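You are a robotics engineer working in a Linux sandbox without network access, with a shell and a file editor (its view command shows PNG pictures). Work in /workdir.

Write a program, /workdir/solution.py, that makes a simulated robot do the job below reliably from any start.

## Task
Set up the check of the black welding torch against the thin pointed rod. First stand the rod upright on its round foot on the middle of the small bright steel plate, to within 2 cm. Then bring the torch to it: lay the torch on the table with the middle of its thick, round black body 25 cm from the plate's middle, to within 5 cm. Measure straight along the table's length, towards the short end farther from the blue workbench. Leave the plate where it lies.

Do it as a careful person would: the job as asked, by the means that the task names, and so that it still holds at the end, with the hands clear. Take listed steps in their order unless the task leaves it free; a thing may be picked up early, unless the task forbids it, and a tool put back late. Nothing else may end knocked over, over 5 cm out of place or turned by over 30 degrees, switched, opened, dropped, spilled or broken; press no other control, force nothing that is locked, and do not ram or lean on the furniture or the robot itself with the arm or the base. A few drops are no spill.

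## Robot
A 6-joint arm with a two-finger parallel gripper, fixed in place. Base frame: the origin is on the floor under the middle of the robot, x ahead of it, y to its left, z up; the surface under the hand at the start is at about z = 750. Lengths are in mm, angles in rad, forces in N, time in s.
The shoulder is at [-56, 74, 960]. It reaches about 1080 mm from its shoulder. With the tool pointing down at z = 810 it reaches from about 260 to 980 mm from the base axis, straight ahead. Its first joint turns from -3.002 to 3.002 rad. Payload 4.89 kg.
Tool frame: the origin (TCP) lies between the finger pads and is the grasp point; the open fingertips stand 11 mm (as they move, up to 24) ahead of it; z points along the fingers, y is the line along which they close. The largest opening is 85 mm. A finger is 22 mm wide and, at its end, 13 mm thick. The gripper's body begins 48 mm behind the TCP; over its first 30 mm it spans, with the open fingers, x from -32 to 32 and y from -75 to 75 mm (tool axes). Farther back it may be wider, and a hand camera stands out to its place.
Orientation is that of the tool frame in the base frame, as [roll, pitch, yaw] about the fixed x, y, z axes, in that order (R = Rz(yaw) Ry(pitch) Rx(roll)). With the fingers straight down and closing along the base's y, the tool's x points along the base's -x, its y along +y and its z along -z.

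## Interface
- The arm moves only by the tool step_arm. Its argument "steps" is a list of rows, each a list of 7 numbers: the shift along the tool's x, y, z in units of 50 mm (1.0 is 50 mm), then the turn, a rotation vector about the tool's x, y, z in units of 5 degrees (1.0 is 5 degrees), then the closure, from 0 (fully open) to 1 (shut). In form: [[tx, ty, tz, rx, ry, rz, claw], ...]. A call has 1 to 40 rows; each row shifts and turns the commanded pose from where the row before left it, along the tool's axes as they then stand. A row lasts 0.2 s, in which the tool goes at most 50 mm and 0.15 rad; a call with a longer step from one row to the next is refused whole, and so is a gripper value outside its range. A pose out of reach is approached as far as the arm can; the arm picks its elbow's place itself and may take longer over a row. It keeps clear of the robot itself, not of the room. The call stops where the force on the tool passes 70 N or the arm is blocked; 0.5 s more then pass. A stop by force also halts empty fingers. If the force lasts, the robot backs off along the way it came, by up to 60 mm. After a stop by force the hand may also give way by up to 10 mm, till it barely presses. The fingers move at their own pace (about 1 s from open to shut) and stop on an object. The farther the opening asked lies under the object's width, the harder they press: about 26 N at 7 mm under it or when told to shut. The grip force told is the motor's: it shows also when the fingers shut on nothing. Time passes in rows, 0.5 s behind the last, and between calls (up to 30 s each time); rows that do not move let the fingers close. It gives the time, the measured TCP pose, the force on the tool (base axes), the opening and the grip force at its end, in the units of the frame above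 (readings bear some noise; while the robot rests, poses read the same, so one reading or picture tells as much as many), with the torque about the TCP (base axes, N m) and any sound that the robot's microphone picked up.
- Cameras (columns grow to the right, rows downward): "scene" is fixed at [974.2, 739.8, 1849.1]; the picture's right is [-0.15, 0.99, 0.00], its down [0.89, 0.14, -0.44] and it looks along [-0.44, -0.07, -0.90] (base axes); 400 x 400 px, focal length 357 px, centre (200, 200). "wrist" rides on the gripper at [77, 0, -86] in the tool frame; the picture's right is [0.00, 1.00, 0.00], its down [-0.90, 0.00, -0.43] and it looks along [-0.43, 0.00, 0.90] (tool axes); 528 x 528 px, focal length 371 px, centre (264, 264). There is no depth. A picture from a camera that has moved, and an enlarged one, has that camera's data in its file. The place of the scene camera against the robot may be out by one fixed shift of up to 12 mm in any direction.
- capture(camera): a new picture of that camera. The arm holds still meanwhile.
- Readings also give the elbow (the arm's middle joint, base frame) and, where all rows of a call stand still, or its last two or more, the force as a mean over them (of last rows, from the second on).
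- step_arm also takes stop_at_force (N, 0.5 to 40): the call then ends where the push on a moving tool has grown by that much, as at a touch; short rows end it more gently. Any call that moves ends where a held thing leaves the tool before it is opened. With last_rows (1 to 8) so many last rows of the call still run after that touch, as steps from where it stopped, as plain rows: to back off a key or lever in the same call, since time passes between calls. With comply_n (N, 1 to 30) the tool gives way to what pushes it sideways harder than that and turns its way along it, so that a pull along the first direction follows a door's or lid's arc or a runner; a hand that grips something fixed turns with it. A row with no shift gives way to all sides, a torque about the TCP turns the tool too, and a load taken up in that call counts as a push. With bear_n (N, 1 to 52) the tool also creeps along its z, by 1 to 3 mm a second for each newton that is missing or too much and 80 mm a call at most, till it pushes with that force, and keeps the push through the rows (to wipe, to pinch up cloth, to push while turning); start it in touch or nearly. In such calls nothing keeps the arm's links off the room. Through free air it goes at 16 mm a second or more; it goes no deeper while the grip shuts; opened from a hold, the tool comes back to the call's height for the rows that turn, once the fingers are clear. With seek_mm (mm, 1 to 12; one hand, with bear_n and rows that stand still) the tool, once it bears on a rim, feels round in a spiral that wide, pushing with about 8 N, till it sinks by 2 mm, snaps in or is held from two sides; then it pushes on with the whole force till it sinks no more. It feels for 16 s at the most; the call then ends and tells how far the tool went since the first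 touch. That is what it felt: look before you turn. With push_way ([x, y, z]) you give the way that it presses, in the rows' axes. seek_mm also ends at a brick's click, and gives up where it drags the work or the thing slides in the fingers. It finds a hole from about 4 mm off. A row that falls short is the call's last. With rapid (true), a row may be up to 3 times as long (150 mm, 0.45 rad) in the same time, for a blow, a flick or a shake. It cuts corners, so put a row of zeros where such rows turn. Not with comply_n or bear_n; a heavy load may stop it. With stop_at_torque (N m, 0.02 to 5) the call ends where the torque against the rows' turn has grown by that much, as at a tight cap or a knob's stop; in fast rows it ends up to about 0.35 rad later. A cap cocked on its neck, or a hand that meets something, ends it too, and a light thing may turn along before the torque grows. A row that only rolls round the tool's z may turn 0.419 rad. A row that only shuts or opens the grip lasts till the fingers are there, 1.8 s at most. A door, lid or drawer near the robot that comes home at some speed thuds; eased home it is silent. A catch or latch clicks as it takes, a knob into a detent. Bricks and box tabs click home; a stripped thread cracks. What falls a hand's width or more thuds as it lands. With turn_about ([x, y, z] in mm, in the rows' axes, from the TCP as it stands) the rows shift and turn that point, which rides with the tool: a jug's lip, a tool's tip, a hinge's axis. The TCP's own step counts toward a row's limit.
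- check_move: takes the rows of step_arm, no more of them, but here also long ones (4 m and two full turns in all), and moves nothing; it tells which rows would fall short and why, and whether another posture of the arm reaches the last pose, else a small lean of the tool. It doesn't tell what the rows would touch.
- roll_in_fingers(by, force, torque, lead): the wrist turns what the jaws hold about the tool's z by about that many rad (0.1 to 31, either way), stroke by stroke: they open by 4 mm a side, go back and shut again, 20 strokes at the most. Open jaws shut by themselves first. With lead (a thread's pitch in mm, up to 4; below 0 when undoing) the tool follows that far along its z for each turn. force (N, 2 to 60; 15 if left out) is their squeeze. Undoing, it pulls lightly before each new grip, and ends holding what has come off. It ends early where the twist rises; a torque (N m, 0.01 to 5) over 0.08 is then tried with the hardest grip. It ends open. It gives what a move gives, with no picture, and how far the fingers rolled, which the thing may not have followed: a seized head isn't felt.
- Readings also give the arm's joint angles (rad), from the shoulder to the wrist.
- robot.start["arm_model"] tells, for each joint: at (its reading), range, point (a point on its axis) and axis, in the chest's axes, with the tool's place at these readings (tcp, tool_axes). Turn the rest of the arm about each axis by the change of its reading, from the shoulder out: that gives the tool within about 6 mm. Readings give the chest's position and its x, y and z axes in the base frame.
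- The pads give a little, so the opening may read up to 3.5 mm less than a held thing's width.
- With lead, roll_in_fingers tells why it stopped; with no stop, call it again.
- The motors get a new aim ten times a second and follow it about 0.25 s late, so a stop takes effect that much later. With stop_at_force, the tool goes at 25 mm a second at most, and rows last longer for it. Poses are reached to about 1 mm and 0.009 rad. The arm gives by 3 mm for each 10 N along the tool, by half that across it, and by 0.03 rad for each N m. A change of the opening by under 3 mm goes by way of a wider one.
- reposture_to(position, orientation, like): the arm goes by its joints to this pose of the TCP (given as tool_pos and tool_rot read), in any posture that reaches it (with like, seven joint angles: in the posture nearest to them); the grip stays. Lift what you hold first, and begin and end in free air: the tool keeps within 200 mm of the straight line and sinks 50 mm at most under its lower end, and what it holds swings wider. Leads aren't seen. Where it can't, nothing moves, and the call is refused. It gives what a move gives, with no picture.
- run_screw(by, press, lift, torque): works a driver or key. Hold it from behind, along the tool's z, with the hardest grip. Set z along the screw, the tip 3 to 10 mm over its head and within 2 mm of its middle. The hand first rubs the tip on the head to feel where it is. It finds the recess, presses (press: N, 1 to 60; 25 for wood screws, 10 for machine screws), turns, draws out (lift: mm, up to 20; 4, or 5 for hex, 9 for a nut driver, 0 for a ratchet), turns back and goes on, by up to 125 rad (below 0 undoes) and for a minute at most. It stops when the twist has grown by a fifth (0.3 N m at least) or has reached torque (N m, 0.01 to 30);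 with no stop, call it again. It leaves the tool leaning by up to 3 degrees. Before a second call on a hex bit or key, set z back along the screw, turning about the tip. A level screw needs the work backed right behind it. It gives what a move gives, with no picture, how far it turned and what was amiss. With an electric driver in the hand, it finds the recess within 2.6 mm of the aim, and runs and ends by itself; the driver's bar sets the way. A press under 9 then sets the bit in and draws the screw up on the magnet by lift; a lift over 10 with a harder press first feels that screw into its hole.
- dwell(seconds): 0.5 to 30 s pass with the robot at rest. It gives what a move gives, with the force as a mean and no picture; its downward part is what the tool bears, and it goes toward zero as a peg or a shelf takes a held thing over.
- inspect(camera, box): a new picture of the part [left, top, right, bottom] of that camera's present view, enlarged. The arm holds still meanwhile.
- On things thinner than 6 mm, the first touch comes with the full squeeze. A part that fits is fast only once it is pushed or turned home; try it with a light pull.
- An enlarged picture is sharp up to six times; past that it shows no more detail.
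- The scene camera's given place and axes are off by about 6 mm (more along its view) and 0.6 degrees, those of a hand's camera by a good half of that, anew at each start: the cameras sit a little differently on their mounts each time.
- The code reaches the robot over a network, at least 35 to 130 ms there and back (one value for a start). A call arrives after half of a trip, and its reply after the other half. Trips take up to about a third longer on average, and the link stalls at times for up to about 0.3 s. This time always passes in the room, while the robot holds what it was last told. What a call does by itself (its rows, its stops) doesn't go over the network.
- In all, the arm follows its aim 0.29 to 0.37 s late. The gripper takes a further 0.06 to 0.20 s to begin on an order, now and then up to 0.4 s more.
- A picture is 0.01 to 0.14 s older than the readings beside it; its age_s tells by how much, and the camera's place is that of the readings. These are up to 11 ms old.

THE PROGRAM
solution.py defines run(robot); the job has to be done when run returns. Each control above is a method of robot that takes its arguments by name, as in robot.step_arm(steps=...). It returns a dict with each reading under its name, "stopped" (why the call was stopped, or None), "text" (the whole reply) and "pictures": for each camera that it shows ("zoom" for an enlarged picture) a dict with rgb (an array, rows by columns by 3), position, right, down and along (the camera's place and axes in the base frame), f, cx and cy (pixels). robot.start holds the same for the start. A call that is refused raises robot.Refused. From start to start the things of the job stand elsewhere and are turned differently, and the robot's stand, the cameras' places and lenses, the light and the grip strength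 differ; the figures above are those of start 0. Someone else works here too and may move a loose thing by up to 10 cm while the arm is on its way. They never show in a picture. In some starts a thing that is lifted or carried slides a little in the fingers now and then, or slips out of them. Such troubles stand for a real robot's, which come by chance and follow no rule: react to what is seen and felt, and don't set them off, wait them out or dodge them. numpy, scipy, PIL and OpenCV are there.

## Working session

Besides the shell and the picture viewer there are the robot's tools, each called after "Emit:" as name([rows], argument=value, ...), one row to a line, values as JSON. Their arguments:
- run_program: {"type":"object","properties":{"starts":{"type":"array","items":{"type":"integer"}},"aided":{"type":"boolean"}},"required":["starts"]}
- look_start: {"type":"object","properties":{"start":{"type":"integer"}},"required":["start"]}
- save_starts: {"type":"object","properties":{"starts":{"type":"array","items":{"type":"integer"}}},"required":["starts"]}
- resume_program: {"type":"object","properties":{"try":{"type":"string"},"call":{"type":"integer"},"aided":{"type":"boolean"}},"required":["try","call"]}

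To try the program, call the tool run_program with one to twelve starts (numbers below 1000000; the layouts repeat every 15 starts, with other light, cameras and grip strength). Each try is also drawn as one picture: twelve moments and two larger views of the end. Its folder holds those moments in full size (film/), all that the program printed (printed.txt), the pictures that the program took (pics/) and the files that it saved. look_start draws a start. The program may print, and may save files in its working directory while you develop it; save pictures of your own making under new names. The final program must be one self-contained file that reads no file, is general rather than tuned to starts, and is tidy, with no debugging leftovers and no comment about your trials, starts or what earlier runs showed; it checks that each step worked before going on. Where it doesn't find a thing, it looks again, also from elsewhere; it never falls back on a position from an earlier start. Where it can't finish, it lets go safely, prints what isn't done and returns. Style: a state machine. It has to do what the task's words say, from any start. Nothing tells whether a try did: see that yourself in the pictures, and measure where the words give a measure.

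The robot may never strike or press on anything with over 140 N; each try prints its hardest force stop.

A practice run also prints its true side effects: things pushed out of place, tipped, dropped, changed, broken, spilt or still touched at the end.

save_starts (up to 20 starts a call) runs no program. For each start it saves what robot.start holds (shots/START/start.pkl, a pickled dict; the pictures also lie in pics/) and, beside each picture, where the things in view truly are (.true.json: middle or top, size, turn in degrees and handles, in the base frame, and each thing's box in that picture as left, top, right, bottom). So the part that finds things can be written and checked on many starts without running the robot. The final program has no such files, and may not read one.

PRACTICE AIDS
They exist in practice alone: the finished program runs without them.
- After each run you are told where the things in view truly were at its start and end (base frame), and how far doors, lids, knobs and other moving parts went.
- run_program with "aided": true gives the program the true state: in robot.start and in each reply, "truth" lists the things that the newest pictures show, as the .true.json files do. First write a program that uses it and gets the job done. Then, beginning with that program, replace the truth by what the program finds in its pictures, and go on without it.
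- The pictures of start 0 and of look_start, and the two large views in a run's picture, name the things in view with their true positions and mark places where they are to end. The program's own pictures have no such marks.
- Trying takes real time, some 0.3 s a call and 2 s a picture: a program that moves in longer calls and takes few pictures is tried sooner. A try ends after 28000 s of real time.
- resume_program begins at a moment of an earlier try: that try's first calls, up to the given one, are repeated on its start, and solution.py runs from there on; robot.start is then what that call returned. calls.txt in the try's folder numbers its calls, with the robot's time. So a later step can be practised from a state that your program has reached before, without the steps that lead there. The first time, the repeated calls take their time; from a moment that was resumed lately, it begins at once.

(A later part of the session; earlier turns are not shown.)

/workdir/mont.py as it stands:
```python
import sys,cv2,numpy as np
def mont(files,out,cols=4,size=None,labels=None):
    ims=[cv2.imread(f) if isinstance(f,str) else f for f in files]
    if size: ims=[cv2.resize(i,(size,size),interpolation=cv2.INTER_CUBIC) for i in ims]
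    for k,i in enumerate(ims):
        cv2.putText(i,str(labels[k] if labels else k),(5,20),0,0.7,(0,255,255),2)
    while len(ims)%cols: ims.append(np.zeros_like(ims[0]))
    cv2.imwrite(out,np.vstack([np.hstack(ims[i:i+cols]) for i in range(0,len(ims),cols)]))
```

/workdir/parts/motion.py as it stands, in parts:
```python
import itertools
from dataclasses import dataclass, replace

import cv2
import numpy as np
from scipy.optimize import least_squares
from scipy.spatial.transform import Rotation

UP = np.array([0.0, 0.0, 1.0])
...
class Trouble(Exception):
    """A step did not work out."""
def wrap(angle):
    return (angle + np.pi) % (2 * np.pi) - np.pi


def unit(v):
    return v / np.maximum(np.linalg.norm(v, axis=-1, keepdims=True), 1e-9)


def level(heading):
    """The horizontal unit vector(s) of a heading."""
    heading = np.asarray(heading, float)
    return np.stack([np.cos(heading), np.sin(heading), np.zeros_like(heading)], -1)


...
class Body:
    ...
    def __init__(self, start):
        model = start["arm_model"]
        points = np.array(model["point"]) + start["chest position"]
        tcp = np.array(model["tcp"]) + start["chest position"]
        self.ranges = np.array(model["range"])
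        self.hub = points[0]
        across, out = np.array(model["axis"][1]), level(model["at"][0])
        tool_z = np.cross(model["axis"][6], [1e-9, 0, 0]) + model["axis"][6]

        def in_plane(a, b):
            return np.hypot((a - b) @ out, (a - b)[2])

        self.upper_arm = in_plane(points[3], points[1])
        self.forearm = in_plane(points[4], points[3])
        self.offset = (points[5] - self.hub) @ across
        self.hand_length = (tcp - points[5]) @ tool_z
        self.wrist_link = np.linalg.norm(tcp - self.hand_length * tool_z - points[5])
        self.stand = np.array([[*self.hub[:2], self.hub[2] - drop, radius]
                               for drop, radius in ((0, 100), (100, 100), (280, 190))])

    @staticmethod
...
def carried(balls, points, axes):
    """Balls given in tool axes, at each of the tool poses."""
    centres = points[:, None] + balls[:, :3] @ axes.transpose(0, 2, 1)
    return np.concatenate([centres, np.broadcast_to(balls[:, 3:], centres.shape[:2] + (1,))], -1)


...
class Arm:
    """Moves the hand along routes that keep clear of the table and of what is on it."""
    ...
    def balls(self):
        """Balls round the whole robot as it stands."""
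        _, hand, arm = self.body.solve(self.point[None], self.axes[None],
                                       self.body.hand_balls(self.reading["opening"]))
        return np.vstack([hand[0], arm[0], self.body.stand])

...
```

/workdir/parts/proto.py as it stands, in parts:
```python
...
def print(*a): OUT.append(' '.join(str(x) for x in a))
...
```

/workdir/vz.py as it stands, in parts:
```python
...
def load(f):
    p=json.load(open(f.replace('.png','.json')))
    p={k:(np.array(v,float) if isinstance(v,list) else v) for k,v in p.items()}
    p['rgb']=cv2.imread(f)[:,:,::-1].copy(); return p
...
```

View /workdir/v/a.png

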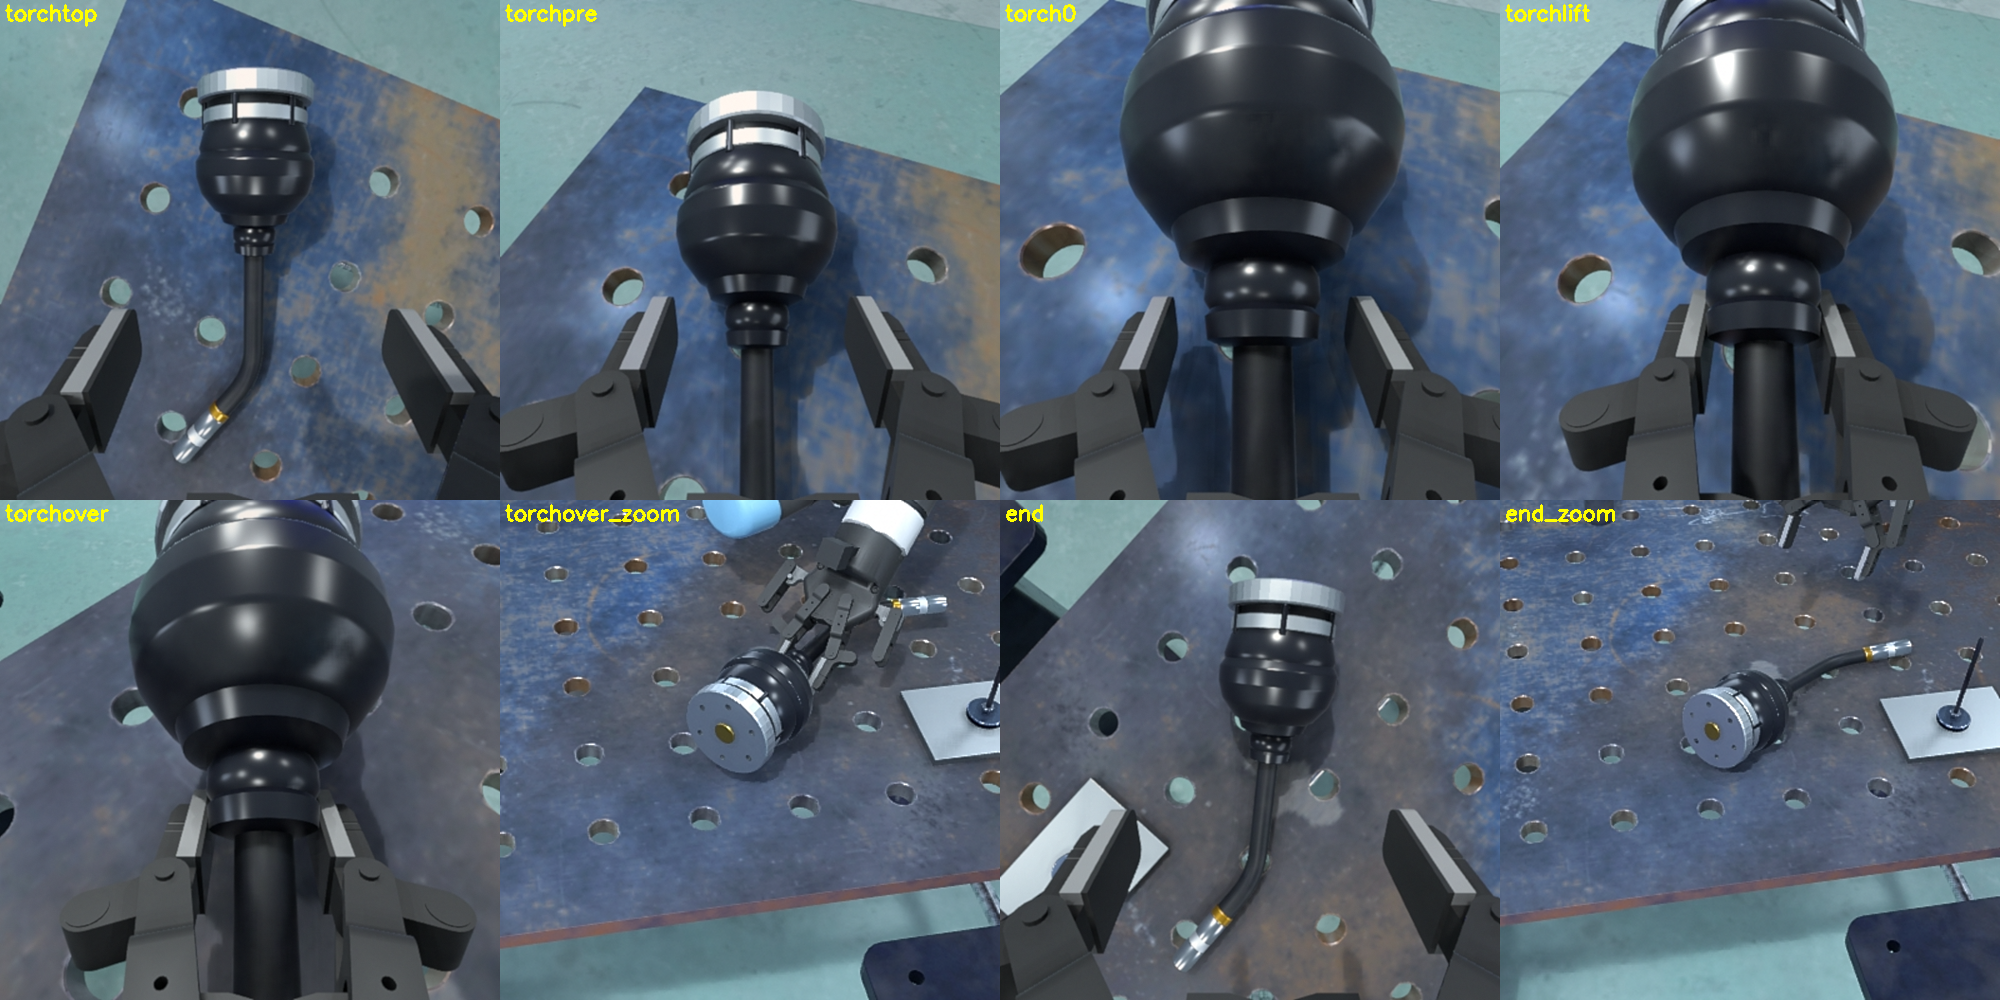

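```bash
cd /workdir && python3 - <<'E'
s=open('parts/motion.py').read()
s=s.replace("""from dataclasses import dataclass, replace

import cv2
import numpy as np
""","""from dataclasses import dataclass

import cv2
import numpy as np
from scipy.ndimage import map_coordinates
""")
s=s.replace("""        tool_z = np.cross(model["axis"][6], [1e-9, 0, 0]) + model["axis"][6]
""","""        tool_z = np.array(model["axis"][6])
""")
s=s.replace("""        self.stand = np.array([[*self.hub[:2], self.hub[2] - drop, radius]
                               for drop, radius in ((0, 100), (100, 100), (280, 190))])
""","""        self.stand = np.array([[*self.hub, 100], [*(self.hub - 100 * UP), 100]]
                              + [[x, y, self.hub[2] - 220, 95] for x in (-95, 0, 95) for y in (-95, 0, 95)])
""")
open('parts/motion.py','w').write(s)
E
cat > parts/vision.py <<'E'


# ---------------------------------------------------------------------------- seeing

class View:
    """One picture and its camera, with the pixels that the robot hides blanked out."""

    def __init__(self, picture, camera, robot_balls, error):
        self.camera, self.robot_balls = camera, robot_balls
        self.rgb = cv2.GaussianBlur(picture["rgb"].astype(np.float32), (0, 0), 0.6)
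        self.focal, self.centre = picture["f"], np.array([picture["cx"], picture["cy"]])
        self.given_eye = np.array(picture["position"], float)
        self.given_axes = np.stack([picture["right"], picture["down"], picture["along"]], 1)
        self.put_right(error)

    def mounted(self, error):
        """The camera's place and axes, given the error of its mount (shift, turn)."""
        return (self.given_eye + self.given_axes @ error[:3],
                self.given_axes @ Rotation.from_rotvec(error[3:]).as_matrix())

    def put_right(self, error):
        self.eye, self.axes = self.mounted(error)
        rows, columns = np.indices(self.rgb.shape[:2])
        self.rays = self.rays_of(np.stack([columns, rows], -1) + 0.5, self.axes)
        self.open = np.ones(rows.shape, bool)
        for *centre, radius in self.robot_balls:
            distance = np.linalg.norm(centre - self.eye)
            if distance > radius + 20:
                self.open &= self.rays @ (centre - self.eye) < np.sqrt(distance ** 2 - radius ** 2)
        log = np.where(self.open[..., None], np.log(self.rgb + 8), np.nan)
        self.layers = {"shade": log.max(-1), "red": log[..., 0], "green": log @ [-0.35, 2.0, -0.65]}

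    def rays_of(self, pixels, axes):
        return unit(np.concatenate([pixels - self.centre, np.full(pixels.shape[:-1] + (1,), self.focal)], -1) @ axes.T)

    def pixels(self, points):
        local = (points - self.eye) @ self.axes
        return self.centre + self.focal * local[..., :2] / np.where(local[..., 2:] > 20, local[..., 2:], np.nan)

    def sample(self, layer, points):
        """The layer's values where these points would show; NaN where they would not."""
        pixels = np.nan_to_num(self.pixels(points) - 0.5, nan=-5.0)
        return map_coordinates(self.layers[layer], [pixels[..., 1], pixels[..., 0]], order=1, cval=np.nan)

    def on_level(self, pixels, height, error):
        eye, axes = self.mounted(error)
        rays = self.rays_of(pixels, axes)
        return eye + rays * (height - eye[2]) / rays[:, 2:]


# A thing's pose is [x, y, z, heading, pitch, roll].

def axes_of(poses):
    return Rotation.from_euler("ZYX", poses[..., 3:]).as_matrix()


def placed(balls, pose):
    return carried(balls, pose[None, :3], axes_of(pose[None]))[0]


class Shape:
    """An outline that is darker (tone 1) or brighter (-1) than its surroundings, or either (0)."""
    layer, softness = "shade", 0.3

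    def match(self, poses, views, blur):
        """How well the views show the outline, to within blur mm, at each pose: 0 to 1."""
        axes = axes_of(poses)
        agreement, seen = np.zeros(len(poses)), np.zeros(len(poses))
        for view in views:
            points, normals = self.outline(np.einsum("ni,nij->nj", view.eye - poses[:, :3], axes))
            points = poses[:, None, :3] + points @ axes.transpose(0, 2, 1)
            normals = normals @ axes.transpose(0, 2, 1)
            reach = np.maximum(blur, 1.3 * np.linalg.norm(poses[:, :3] - view.eye, axis=1) / view.focal)[:, None]
            step = (view.sample(self.layer, points + normals * reach[..., None])
                    - view.sample(self.layer, points - normals * np.minimum(reach, self.depth)[..., None]))
            step = np.tanh(np.where(self.tone == 0, np.abs(step), step * self.tone) / self.softness)
            agreement += np.nansum(step, 1)
            seen += np.isfinite(step).sum(1)
        return agreement / (seen + 0.25 * len(self.tone))

    def refine(self, poses, views, steps):
        """Climbs from each pose in ever finer steps. Returns the best pose and its match."""
        poses, steps = np.atleast_2d(poses), np.array(steps, float)
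        moves = np.array(list(itertools.product(*[(0, -s, s) if s else (0,) for s in steps])))
        scale = 1.0
        while True:
            for _ in range(2):
                trials = poses[:, None] + moves * scale
                scores = self.match(trials.reshape(-1, 6), views, steps[0] * scale).reshape(len(poses), -1)
                poses = trials[np.arange(len(poses)), scores.argmax(1)]
            order = np.argsort(-scores.max(1))
            if steps[0] * scale < 0.5:
                return poses[order[0]], scores.max()
            poses, scale = poses[order[:(len(poses) + 1) // 2]], scale / 2

    def likeliest(self, poses, views, blur, count):
        """The best matching of many poses, no two at nearly the same place."""
        scores = np.concatenate([self.match(part, views, blur) for part in np.array_split(poses, len(poses) // 8000 + 1)])
        best = []
        while len(best) < count and scores.max() > -1:
            best.append(poses[scores.argmax()])
            scores[np.linalg.norm(poses[:, :2] - best[-1][:2], axis=1) < 3 * blur] = -1
        return np.array(best)


class Rectangle(Shape):
    def __init__(self, length, width, tone, layer, softness):
        self.half, self.layer, self.softness = np.array([length, width]) / 2, layer, softness
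        rim = [(t, side, 0, side) for t in np.linspace(-0.85, 0.85, 7) for side in (-1, 1)]
        rim = np.array(rim + [(side, t, side, 0) for t in np.linspace(-0.8, 0.8, 5) for side in (-1, 1)])
        self.points = np.c_[rim[:, :2] * self.half, np.zeros(len(rim))]
        self.normals = np.c_[rim[:, 2:], np.zeros(len(rim))]
        self.tone, self.depth = np.full(len(rim), tone), width / 2

    def outline(self, eyes):
        return self.points, self.normals

    def outside(self, pose, points):
        """How far the points lie outside the rectangle, seen from above; below 0 inside it."""
        over = np.abs((points[..., :3] - pose[:3]) @ axes_of(pose))[..., :2] - self.half
        return np.linalg.norm(np.maximum(over, 0), axis=-1) + np.minimum(over.max(-1), 0)


class Turned(Shape):
    """Round parts, each (start, axis, ribs). A rib is (way along the axis, radius, angle in
    degrees by which the surface faces along the axis, tone)."""

    def __init__(self, *parts):
        rows = np.array([[*(np.array(start) + way * np.array(axis)), *axis, radius, np.radians(slope), tone]
                         for start, axis, ribs in parts for way, radius, slope, tone in ribs] * 2)
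        self.centres, self.directions, self.depth, self.tone = rows[:, :3], rows[:, 3:6], rows[:, 6], rows[:, 8]
        self.slopes, self.sides = rows[:, 7:8], np.repeat([1, -1], len(rows) // 2)[:, None]

    def outline(self, eyes):
        sight = unit(eyes[:, None] - self.centres)
        along = (sight * self.directions).sum(-1, keepdims=True)
        facing = unit(sight - along * self.directions)
        cos = -np.tan(self.slopes) * along / np.sqrt(np.maximum(1 - along ** 2, 1e-6))
        sin = np.sqrt(np.where(np.abs(cos) < 1, 1 - cos ** 2, np.nan))
        radial = cos * facing + self.sides * sin * np.cross(self.directions, facing)
        return (self.centres + self.depth[:, None] * radial,
                np.cos(self.slopes) * radial + np.sin(self.slopes) * self.directions)


ORIGIN, AHEAD = (0, 0, 0), (1, 0, 0)
TABLE = Rectangle(1160, 760, 1, "green", 0.4)
PLATE, PLATE_HEIGHT = Rectangle(150, 100, -1, "shade", 0.2), 10.0

# The rod's origin is under its foot, and its shaft runs along z.
ROD_LENGTH, FOOT_RADIUS = 137.0, 20.0
SHAFT = Turned((ORIGIN, UP, [(z, 3, 0, 1) for z in (28, 53, 78, 103, 128)]))
ROD = Turned((ORIGIN, UP, [(z, 3, 0, 1) for z in range(30, 135, 10)] + [(134, 1.8, 30, 1)]
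              + [(0, FOOT_RADIUS, slope, 1) for slope in (-15, -30, -45, -60)]
              + [(8, FOOT_RADIUS, slope, 0) for slope in (15, 30, 45, 60)]))
TUBE = Turned((ORIGIN, UP, [(z, 24, 0, 1) for z in (20, 50, 80)] + [(0, 24, -30, 1), (100, 24, 30, 1)]))

# The torch's origin is the middle of its round body, and its neck sets out along x.
BEND, BENT = (170, 0, 0), (0.8, -0.6, 0)
BULGE = Turned((ORIGIN, AHEAD, [(48 * np.sin(a), 48 * np.cos(a), np.degrees(a), 1) for a in np.radians([-50, -25, 0, 25, 50])]))
TORCH = Turned((ORIGIN, AHEAD, [(-62, 46, 0, -1), (-42, 42.5, 0, -1), (-26, 42, -12, 1), (-10, 47.5, -15, 1), (-2, 48.3, 0, 1),
                                (7, 48.3, 10, 1), (14, 46.5, 20, 1), (22, 44, 30, 1), (31, 37, 42, 1), (44, 27, 20, 1),
                                (57, 17.5, 0, 1), (64, 17.3, 0, 1), (70, 16.8, 0, 1)]
                + [(s, 8.5, 0, 1) for s in (79, 90, 105, 120, 135, 150, 165)]),
               (BEND, BENT, [(25, 8.5, 0, 1), (50, 8.5, 0, 1), (85, 10, 0, -1), (105, 9, 0, -1)]))


def blurred(image, sigma):
    return cv2.GaussianBlur(image, (0, 0), sigma)


def same_spots(views, table):
    """Spots of the table's pattern that two views share: (view, pixels, other view, pixels)."""
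    cell, half, search = 1.7, 16, 24
    xs, ys = (np.arange(-size, size, cell) for size in TABLE.half + 30)
    axes = axes_of(table)
    grid = table[:3] + xs[None, :, None] * axes[:, 0] + ys[:, None, None] * axes[:, 1]
    maps = []
    for view in views:
        red = view.sample("red", grid)
        filled = np.nan_to_num(red, nan=4.0).astype(np.float32)
        band = blurred(filled, 1.0) - blurred(filled, 3.5)
        whole = cv2.erode(np.isfinite(red).astype(np.uint8), np.ones((2 * half + 6,) * 2, np.uint8))
        maps.append((view, band / np.sqrt(blurred(band * band, 3) + 1e-4), whole > 0))
    edge, pairs = half + search, []
    for (view, pattern, whole), (other, other_pattern, other_whole) in itertools.combinations(maps, 2):
        if view.camera == other.camera == "scene":
            continue
        spots = []
        for row, column in itertools.product(range(edge, len(ys) - edge, 26), range(edge, len(xs) - edge, 26)):
            if not (whole[row, column] and other_whole[row, column]):
                continue
            likeness = cv2.matchTemplate(other_pattern[row - edge:row + edge, column - edge:column + edge],
                                         pattern[row - half:row + half, column - half:column + half],
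                                         cv2.TM_CCOEFF_NORMED)
            _, peak, _, (i, j) = cv2.minMaxLoc(likeness)
            if peak > 0.55 and 0 < i < 2 * search and 0 < j < 2 * search:
                before, after = likeness[[j, j - 1], [i - 1, i]], likeness[[j, j + 1], [i + 1, i]]
                shift = np.array([i, j]) - search + 0.5 * (before - after) / (before + after - 2 * peak - 1e-9)
                spots.append([grid[row, column], grid[row, column] + axes[:, :2] @ shift * cell])
        if len(spots) >= 3:
            spots = np.array(spots)
            pairs.append((view, view.pixels(spots[:, 0]), other, other.pixels(spots[:, 1])))
    return pairs


def mount_errors(views, table):
    """The errors of both cameras' mounts, and the table's height, that make the views agree."""
    pairs = same_spots(views, table)
    spread = np.array([4] * 3 + [0.007] * 3 + [12] * 3 + [0.012] * 3 + [3])

    def unpack(x):
        x = x * spread
        return {"wrist": x[:6], "scene": x[6:12]}, table[2] + x[12]

    def misfit(x):
        errors, height = unpack(x)
        return np.concatenate([(a.on_level(here, height, errors[a.camera])
                                - b.on_level(there, height, errors[b.camera]))[:, :2].ravel()
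                               for a, here, b, there in pairs] + [x])

    x = least_squares(misfit, np.zeros(13), loss="soft_l1").x
    fit = least_squares(misfit, x, loss="cauchy", f_scale=0.7)
    if (np.abs(fit.fun) < 1.5).sum() < 120:
        raise Trouble("the cameras' pictures do not fit together")
    return unpack(fit.x)
E
cat > off.py <<'E'
"""offline harness"""
import pickle,glob,time,sys,os,importlib.util,numpy as np,cv2
from mont import mont
np.set_printoptions(suppress=True,linewidth=200,precision=2)
src=open('parts/motion.py').read()+open('parts/vision.py').read()
import types
S=types.ModuleType('S'); sys.modules['S']=S; exec(compile(src,'S','exec'),S.__dict__)
globals().update({k:v for k,v in S.__dict__.items() if not k.startswith('__')})
class Fake:
    def __init__(s,start): s.start=start
def truth_of(tr):
    W={}
    for t in tr:
        W[t['name'].split()[-1]]=(np.array(t.get('centre',t.get('top')),float),np.radians(t['yaw']),t.get('tilt',0))
    return W
def true_torch(W):
    c,y,_=W['torch']; a=y-np.radians(26); R=np.array([[np.cos(a),-np.sin(a)],[np.sin(a),np.cos(a)]])
    o=c[:2]+R@[-2.2,-37.2]; h=y+np.radians(131.3)
    return np.r_[o-72*np.cos(np.radians(11))*level(h)[:2],c[2]+8.5,h,np.radians(11),np.radians(-12)]
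class Run:
    def __init__(s,d,cal=True):
        s.d=d; s.start=pickle.load(open(d+'/start.pkl','rb')); s.log=pickle.load(open(d+'/log.pkl','rb'))
        s.arm=Arm(Fake(s.start)); s.W=truth_of(s.start['truth']); s.err={'wrist':np.zeros(6),'scene':np.zeros(6)}
        s.Ws={}; W=dict(s.W)
        for l in s.log: W.update(truth_of(l[3])); s.Ws[l[0]]=dict(W)
        s.W=s.Ws['endB']
        if cal and os.path.exists(d+'/cal.pkl'): s.err,s.z=pickle.load(open(d+'/cal.pkl','rb'))
    def view(s,tag):
        if tag=='scene': pic,rd,cam=s.start['pictures']['scene'],s.start,'scene'
        elif tag=='wrist': pic,rd,cam=s.start['pictures']['wrist'],s.start,'wrist'
        else:
            l=[l for l in s.log if l[0]==tag][-1]; pic,rd,cam=l[1],l[2],'scene' if tag.endswith('zoom') else 'wrist'
        s.arm.reading=rd
        return View(pic,cam,s.arm.balls(),s.err[cam])
    def has(s,tag): return any(l[0]==tag for l in s.log)
    def survey(s): return [s.view(t) for t in ('endA','A','mid','B','endB','endA_zoom','A_zoom','B_zoom','endB_zoom') if s.has(t)]
    def table(s): return np.r_[s.W['top'][0],s.W['top'][1],0,0]
RUNS=sorted(os.path.dirname(f) for f in glob.glob('runs/01[14]*/log.pkl'))
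def draw(view,items=(),k=1,crop=None):
    im=view.rgb.clip(0,255).astype(np.uint8)[:,:,::-1].copy(); im[~view.open]=im[~view.open]//2+np.array([0,0,60],np.uint8)
    im=cv2.resize(im,None,fx=k,fy=k,interpolation=cv2.INTER_CUBIC)
    for shape,pose in items:
        A=axes_of(pose); p,n=shape.outline(((view.eye-pose[:3])@A)[None]); p=pose[:3]+np.reshape(p,(-1,3))@A.T
        for (u,v),t in zip(view.pixels(p)*k,shape.tone):
            if np.isfinite(u) and abs(u)<1e4 and abs(v)<1e4: cv2.circle(im,(int((u-.5)*16),int((v-.5)*16)),24,{1:(0,255,0),-1:(0,0,255),0:(0,255,255)}[int(t)],-1,cv2.LINE_AA,4)
    return im
E
cat > t_cal.py <<'E'
from off import *
for d in RUNS:
    r=Run(d,False); t0=time.time(); V=r.survey(); t1=time.time()
    pairs=same_spots(V,r.table()); t2=time.time()
    err,z=mount_errors(V,r.table()); pickle.dump((err,z),open(d+'/cal.pkl','wb'))
    res=np.concatenate([np.linalg.norm((a.on_level(h,z,err[a.camera])-b.on_level(t,z,err[b.camera]))[:,:2],axis=1) for a,h,b,t in pairs])
    print(d[5:],len(res),np.percentile(res,[50,90]),round(z,1),err['wrist']*[1,1,1,57,57,57],err['scene']*[1,1,1,57,57,57],round(t1-t0,1),round(t2-t1,1),round(time.time()-t2,1))
E
python3 t_cal.py
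```

```text
011_start1 1126 [0.32 1.13] 750.1 [-1.34 -3.03 -7.95  0.44 -0.19 -0.06] [-0.08  0.13 -6.48 -0.03 -0.46  0.27] 0.9 1.0 1.7
011_start2 1367 [0.49 1.61] 748.9 [-2.48 -1.57 -1.56 -0.13 -0.16  0.3 ] [ 2.71 -3.44  1.76  0.17  0.45 -0.14] 0.9 1.0 1.1
011_start3 1216 [0.4  1.11] 750.0 [-0.46  5.71  2.   -0.31 -0.    0.37] [-1.46 -0.84 12.26  0.32  0.16  0.73] 0.7 0.8 1.3
011_start4 1220 [0.34 1.08] 750.2 [ 1.14 -0.26  3.21  0.02  0.39 -0.08] [ -4.73   2.75 -11.63  -0.57   0.25   0.67] 0.7 1.0 1.3
011_start6 1249 [0.31 0.88] 749.8 [ 0.2   0.79 -8.42  0.01 -0.05  0.01] [ 1.55 -0.92 -1.55 -0.08  0.25  0.73] 0.7 1.0 1.4
011_start7 983 [0.39 1.07] 749.5 [ 1.72  0.49  3.14  0.   -0.21  0.11] [-0.08 -0.95 -9.91 -0.07 -0.55 -0.64] 0.7 0.8 1.2
014_start10 1982 [0.37 1.21] 749.6 [-1.05  0.18  7.62  0.16  0.3  -0.17] [ 2.02  3.07  4.32  0.36  0.25 -0.65] 0.9 1.5 1.9
014_start11 2246 [0.42 1.23] 749.7 [-2.91  3.46  0.35 -0.26  0.2   0.13] [-7.79  4.87 10.21  0.14  0.43  0.04] 0.8 1.1 2.2
014_start12 2247 [0.38 0.95] 750.0 [-1.93 -3.4   1.21  0.48 -0.   -0.04] [ 1.88  0.12 12.07  0.29  0.38  0.64] 0.7 1.1 2.0
014_start13 2185 [0.34 1.16] 749.6 [ 1.64  4.78  4.21 -0.03  0.03  0.04] [ 1.56 -3.97 18.74 -0.03  0.01  0.15] 0.9 1.6 2.0
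014_start14 1907 [0.38 1.22] 750.0 [ 2.07 -1.33  1.24 -0.07 -0.04 -0.09] [12.34 -0.82  6.41 -0.45  0.22  0.13] 0.8 1.1 1.6
014_start15 2047 [0.34 0.97] 749.9 [-1.74 -1.81  5.27 -0.19  0.09  0.16] [-5.96  7.02  1.86 -0.19 -0.19  0.24] 0.8 1.2 2.1
014_start16 1900 [0.37 1.07] 749.7 [ 0.74 -3.21  5.68  0.18 -0.19  0.14] [ 2.2   1.53 10.77 -0.28 -0.17 -0.17] 0.9 1.3 2.1
014_start9 1993 [0.37 1.02] 749.8 [-3.7   0.36 -0.46  0.35 -0.09  0.03] [-0.34  3.94 -4.33  0.11 -0.12 -0.31] 0.8 1.3 2.4
```

```bash
cd /workdir && cat >> parts/vision.py <<'E'


def grid_poses(centre, half, step, headings=(0.0,), pitch=0.0):
    """Poses on a level grid that spans half (x, y) to each side of the centre pose."""
    xs, ys = (np.arange(-(size // step), size // step + 1) * step for size in half)
    spots = centre[:3] + np.stack(np.meshgrid(xs, ys), -1).reshape(-1, 2) @ axes_of(centre)[:, :2].T
    return np.vstack([np.c_[spots, np.tile([heading, pitch, 0], (len(spots), 1))] for heading in headings])


def find_table(views, height):
    poses = grid_poses(np.r_[0, 0, height, 0, 0, 0], (1100, 1100), 50, np.radians(np.arange(0, 180, 5)))
    return TABLE.refine(TABLE.likeliest(poses, views, 45, 8), views, (30, 30, 0, 0.05, 0, 0))


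def find_plate(views, centre, half):
    poses = grid_poses(centre + np.r_[PLATE_HEIGHT * UP, 0, 0, 0], half, 16, np.radians(np.arange(0, 180, 15)))
    return PLATE.refine(PLATE.likeliest(poses, views, 13, 12), views, (8, 8, 0, 0.12, 0, 0))


def find_tube(views, poses):
    return TUBE.refine(TUBE.likeliest(poses, views, 8, 6), views, (6, 6, 0, 0, 0, 0))


def find_standing_rod(views, centre, half):
    poses = grid_poses(centre, half, 4)
    return ROD.refine(SHAFT.likeliest(poses, views, 5, 16), views, (3, 3, 0, 0, 0, 0))


TORCH_AXIS_HEIGHT, TORCH_PITCH, TORCH_ROLLS = 47.5, np.radians(11), np.radians([-12, -168])


def find_torch(views, centre, half):
    poses = grid_poses(centre + np.r_[TORCH_AXIS_HEIGHT * UP, 0, 0, 0], half, 12, pitch=np.pi / 2)
    trials = [TORCH.likeliest(np.vstack([grid_poses(np.r_[spot[:3], 0, 0, 0], (8, 8), 8, np.radians(np.arange(0, 360, 4)), TORCH_PITCH)
                                         + np.r_[np.zeros(5), roll] for roll in TORCH_ROLLS]), views, 8, 1)[0]
              for spot in BULGE.likeliest(poses, views, 12, 4)]
    return TORCH.refine(trials, views, (5, 5, 0, 0.04, 0.02, 0.15))
E
cat > t_table.py <<'E'
from off import *
starts=[pickle.load(open(f'shots/{i}/start.pkl','rb')) for i in range(15)]
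import json
ims=[]
for i,st in enumerate(starts+[Run(d).start for d in RUNS[-2-1:-1]]):
    W=truth_of(st['truth'] if 'truth' in st else json.load(open(f'shots/{i}/pics/000_scene.true.json'))['things'])
    arm=Arm(Fake(st)); V=[View(st['pictures'][c],c,arm.balls(),np.zeros(6)) for c in ('scene','wrist')]
    t0=time.time(); p,s=find_table(V,750.)
    print(i,p[:3]-W['top'][0],np.degrees(wrap(2*(p[3]-W['top'][1]))/2).round(1),round(s,2),round(time.time()-t0,1))
    ims.append(draw(V[0],[(TABLE,p)]))
mont(ims[:15],'v/a.png',cols=5,size=400)
E
python3 t_table.py
```

```text
0 [285.28 -34.97   0.  ] 89.6 0.36 1.6
1 [-187.81 -206.56    0.  ] -89.7 0.33 1.5
2 [ -556.44 -1533.19     0.  ] -32.1 0.48 1.5
3 [ -779.41 -1599.66     0.  ] 82.3 0.47 1.7
4 [8.91 7.97 0.  ] -0.1 0.35 2.0
5 [-54.56 -14.97   0.  ] -0.7 0.37 1.9
6 [  31.38 -271.06    0.  ] -89.4 0.35 1.9
7 [ -93.62 -397.25    0.  ] 87.7 0.24 1.9
8 [174.84 229.06   0.  ] -89.9 0.46 2.0
9 [286.12 -21.53   0.  ] 89.6 0.33 1.4
10 [42.78  5.09  0.  ] -0.7 0.37 1.6
11 [34.97 -1.47  0.  ] 0.6 0.31 2.0
12 [-163.59 -188.75    0.  ] -88.8 0.3 1.4
13 [288.47 -35.12   0.  ] -89.8 0.35 1.8
14 [-25.03 264.25   0.  ] -89.8 0.36 1.8
15 [-57.22 293.94   0.  ] -88.4 0.3 2.2
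16 [-169.06 -225.16    0.  ] -89.8 0.28 1.9
```

View /workdir/v/a.png

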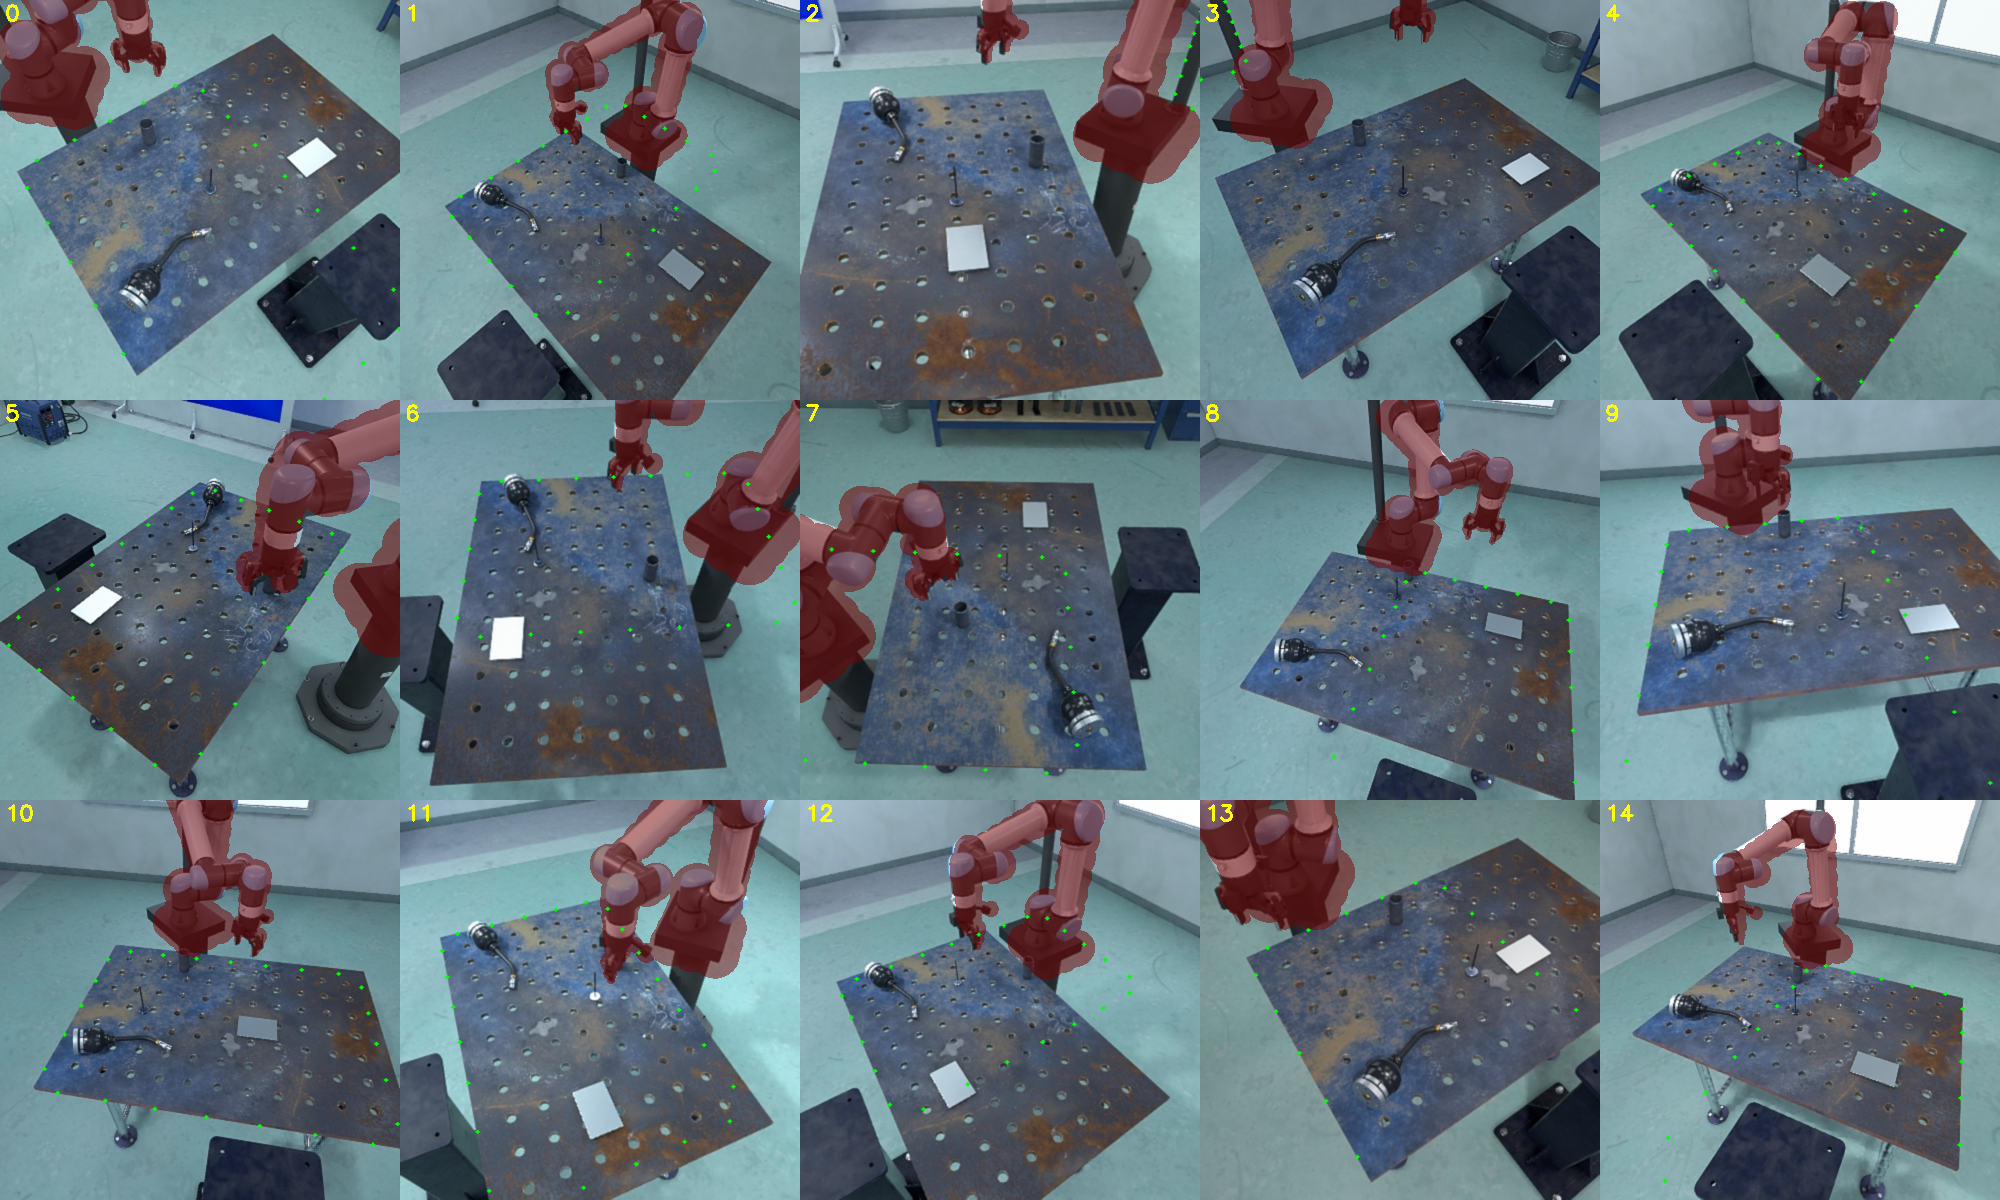

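```bash
cd /workdir && python3 - <<'E'
s=open('parts/vision.py').read()
s=s.replace("def refine(self, poses, views, steps):","def refine(self, poses, views, steps, finest=0.5):")
s=s.replace("if steps[0] * scale < 0.5:","if steps[0] * scale <= finest:")
s=s.replace("""(30, 30, 0, 0.05, 0, 0))""","""(44, 44, 0, 0.06, 0, 0), finest=22)""")
open('parts/vision.py','w').write(s)
s=open('parts/motion.py').read()
s=s.replace("[[x, y, self.hub[2] - 220, 95] for x in (-95, 0, 95) for y in (-95, 0, 95)]","[[x, y, self.hub[2] - 190, 85] for x in (-105, 0, 105) for y in (-105, 0, 105)]")
open('parts/motion.py','w').write(s)
E
python3 t_table.py
```

```text
0 [-11. 287.   0.] 86.6 0.46 2.4
1 [0. 0. 0.] 1.7 0.55 1.7
2 [17. 14.  0.] 0.0 0.5 1.3
3 [ -777. -1587.     0.] 85.0 0.47 1.4
4 [22.  0.  0.] 1.7 0.44 1.4
5 [-55.  -7.   0.] 1.7 0.51 1.5
6 [-5. -9.  0.] 1.7 0.41 1.3
7 [ 4. -1.  0.] -3.3 0.38 1.4
8 [172. 244.   0.] -88.3 0.49 1.4
9 [-19. -22.   0.] 0.0 0.55 1.4
10 [39. -8.  0.] 0.0 0.49 1.5
11 [26. -1.  0.] 3.4 0.45 1.5
12 [ 22. -22.   0.] 1.7 0.47 1.6
13 [  3. -22.   0.] 0.0 0.51 1.3
14 [-33. 269.   0.] -90.0 0.42 1.3
15 [-39. 293.   0.] 89.8 0.5 1.4
16 [172. 200.   0.] 88.3 0.46 1.3
```

```bash
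cd /workdir && sed -i 's/Rectangle(1160, 760/Rectangle(1200, 800/' parts/vision.py && python3 t_table.py
```

```text
0 [11. -7.  0.] 0.0 0.65 1.5
1 [-6.  0.  0.] 1.7 0.7 1.5
2 [-11.  14.   0.] 0.0 0.63 1.5
3 [ 17. -15.   0.] 0.0 0.71 1.6
4 [  0. -22.   0.] 0.0 0.73 1.5
5 [-33.  -7.   0.] 1.7 0.56 1.3
6 [-5. 13.  0.] 1.7 0.55 1.3
7 [-2. -7.  0.] -1.6 0.52 1.4
8 [0. 0. 0.] 1.7 0.67 1.5
9 [3. 0. 0.] -1.7 0.69 1.6
10 [ 17. -14.   0.] -1.7 0.72 1.5
11 [ 4. -1.  0.] 1.7 0.58 1.7
12 [22.  0.  0.] 0.0 0.68 1.7
13 [3. 0. 0.] 0.0 0.74 1.5
14 [ 17. -15.   0.] 0.0 0.73 1.4
15 [-11.  -7.   0.] 0.0 0.68 1.5
16 [0. 0. 0.] 0.0 0.75 1.5
```

View /workdir/v/a.png

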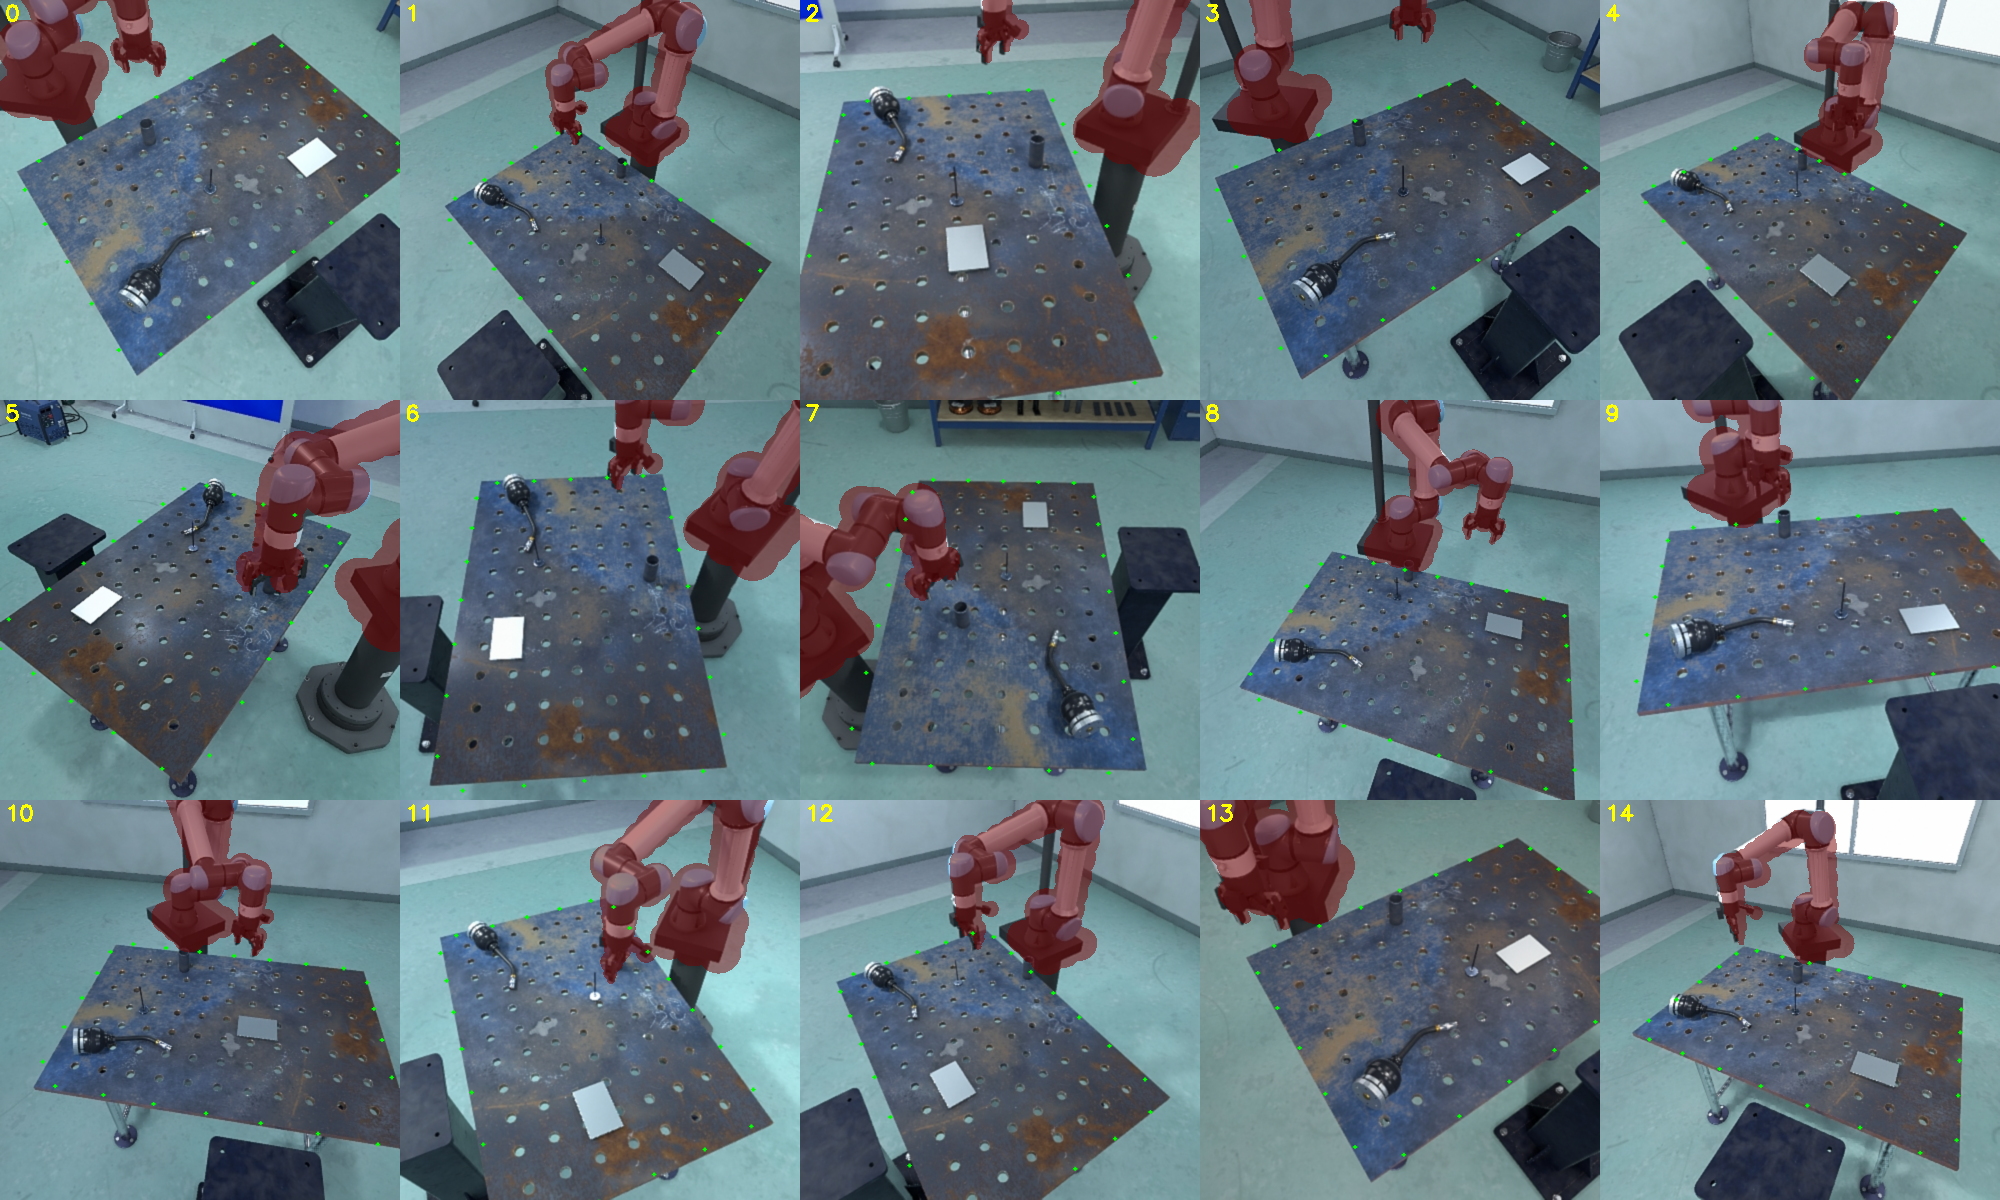

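```bash
cd /workdir && cat > t_table2.py <<'E'
from off import *
import json
starts=[pickle.load(open(f'shots/{i}/start.pkl','rb')) for i in range(15)]
for i,st in enumerate(starts):
    W=truth_of(json.load(open(f'shots/{i}/pics/000_scene.true.json'))['things'])
    arm=Arm(Fake(st)); V=[View(st['pictures'][c],c,arm.balls(),np.zeros(6)) for c in ('scene','wrist')]
    out=[]
    for name,L,VV in (('both',[-.35,2,-.65],V),('scene',[-.35,2,-.65],V[:1]),('greenness',[-1.2,3,-1.8],V),('mix',[-1.2,3.4,-1.8],V),('G-R',[-1.5,2,-0.3],V)):
        for v in V: v.layers['green']=np.where(v.open,np.log(v.rgb+8)@L,np.nan)
        poses = grid_poses(np.r_[0, 0, 750, 0, 0, 0], (1100, 1100), 50, np.radians(np.arange(0, 180, 5)))
        c=TABLE.likeliest(poses,VV,45,8); R=[TABLE.refine(p,VV,(44,44,0,.06,0,0),22) for p in c]
        good=[s for p,s in R if np.linalg.norm(p[:3]-W['top'][0])<80 and abs(wrap(2*(p[3]-W['top'][1])))<.2]
        bad=[s for p,s in R if not(np.linalg.norm(p[:3]-W['top'][0])<80 and abs(wrap(2*(p[3]-W['top'][1])))<.2)]
        out.append(f'{name} {max(good+[0]):.2f}/{max(bad):.2f}')
    print(i,*out)
E
python3 t_table2.py
```

```text
0 both 0.65/0.49 scene 0.68/0.47 greenness 0.61/0.44 mix 0.69/0.50 G-R 0.44/0.31
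1 both 0.70/0.43 scene 0.69/0.44 greenness 0.56/0.37 mix 0.67/0.40 G-R 0.49/0.32
2 both 0.63/0.48 scene 0.59/0.48 greenness 0.56/0.37 mix 0.65/0.44 G-R 0.40/0.33
3 both 0.71/0.46 scene 0.72/0.49 greenness 0.65/0.42 mix 0.73/0.46 G-R 0.53/0.37
4 both 0.73/0.43 scene 0.74/0.45 greenness 0.56/0.37 mix 0.70/0.42 G-R 0.54/0.36
5 both 0.56/0.42 scene 0.60/0.43 greenness 0.49/0.40 mix 0.57/0.40 G-R 0.44/0.35
6 both 0.55/0.36 scene 0.51/0.37 greenness 0.61/0.40 mix 0.65/0.38 G-R 0.45/0.29
7 both 0.52/0.39 scene 0.49/0.40 greenness 0.56/0.40 mix 0.56/0.36 G-R 0.00/0.34
8 both 0.67/0.51 scene 0.70/0.49 greenness 0.58/0.44 mix 0.68/0.52 G-R 0.52/0.40
9 both 0.69/0.49 scene 0.68/0.47 greenness 0.59/0.44 mix 0.69/0.51 G-R 0.47/0.27
10 both 0.72/0.56 scene 0.72/0.54 greenness 0.62/0.43 mix 0.70/0.52 G-R 0.52/0.33
11 both 0.58/0.35 scene 0.58/0.36 greenness 0.55/0.39 mix 0.62/0.44 G-R 0.43/0.34
12 both 0.68/0.40 scene 0.65/0.40 greenness 0.58/0.39 mix 0.68/0.42 G-R 0.47/0.36
13 both 0.74/0.53 scene 0.71/0.49 greenness 0.61/0.42 mix 0.73/0.52 G-R 0.51/0.30
14 both 0.73/0.37 scene 0.71/0.42 greenness 0.59/0.36 mix 0.73/0.40 G-R 0.50/0.33
```

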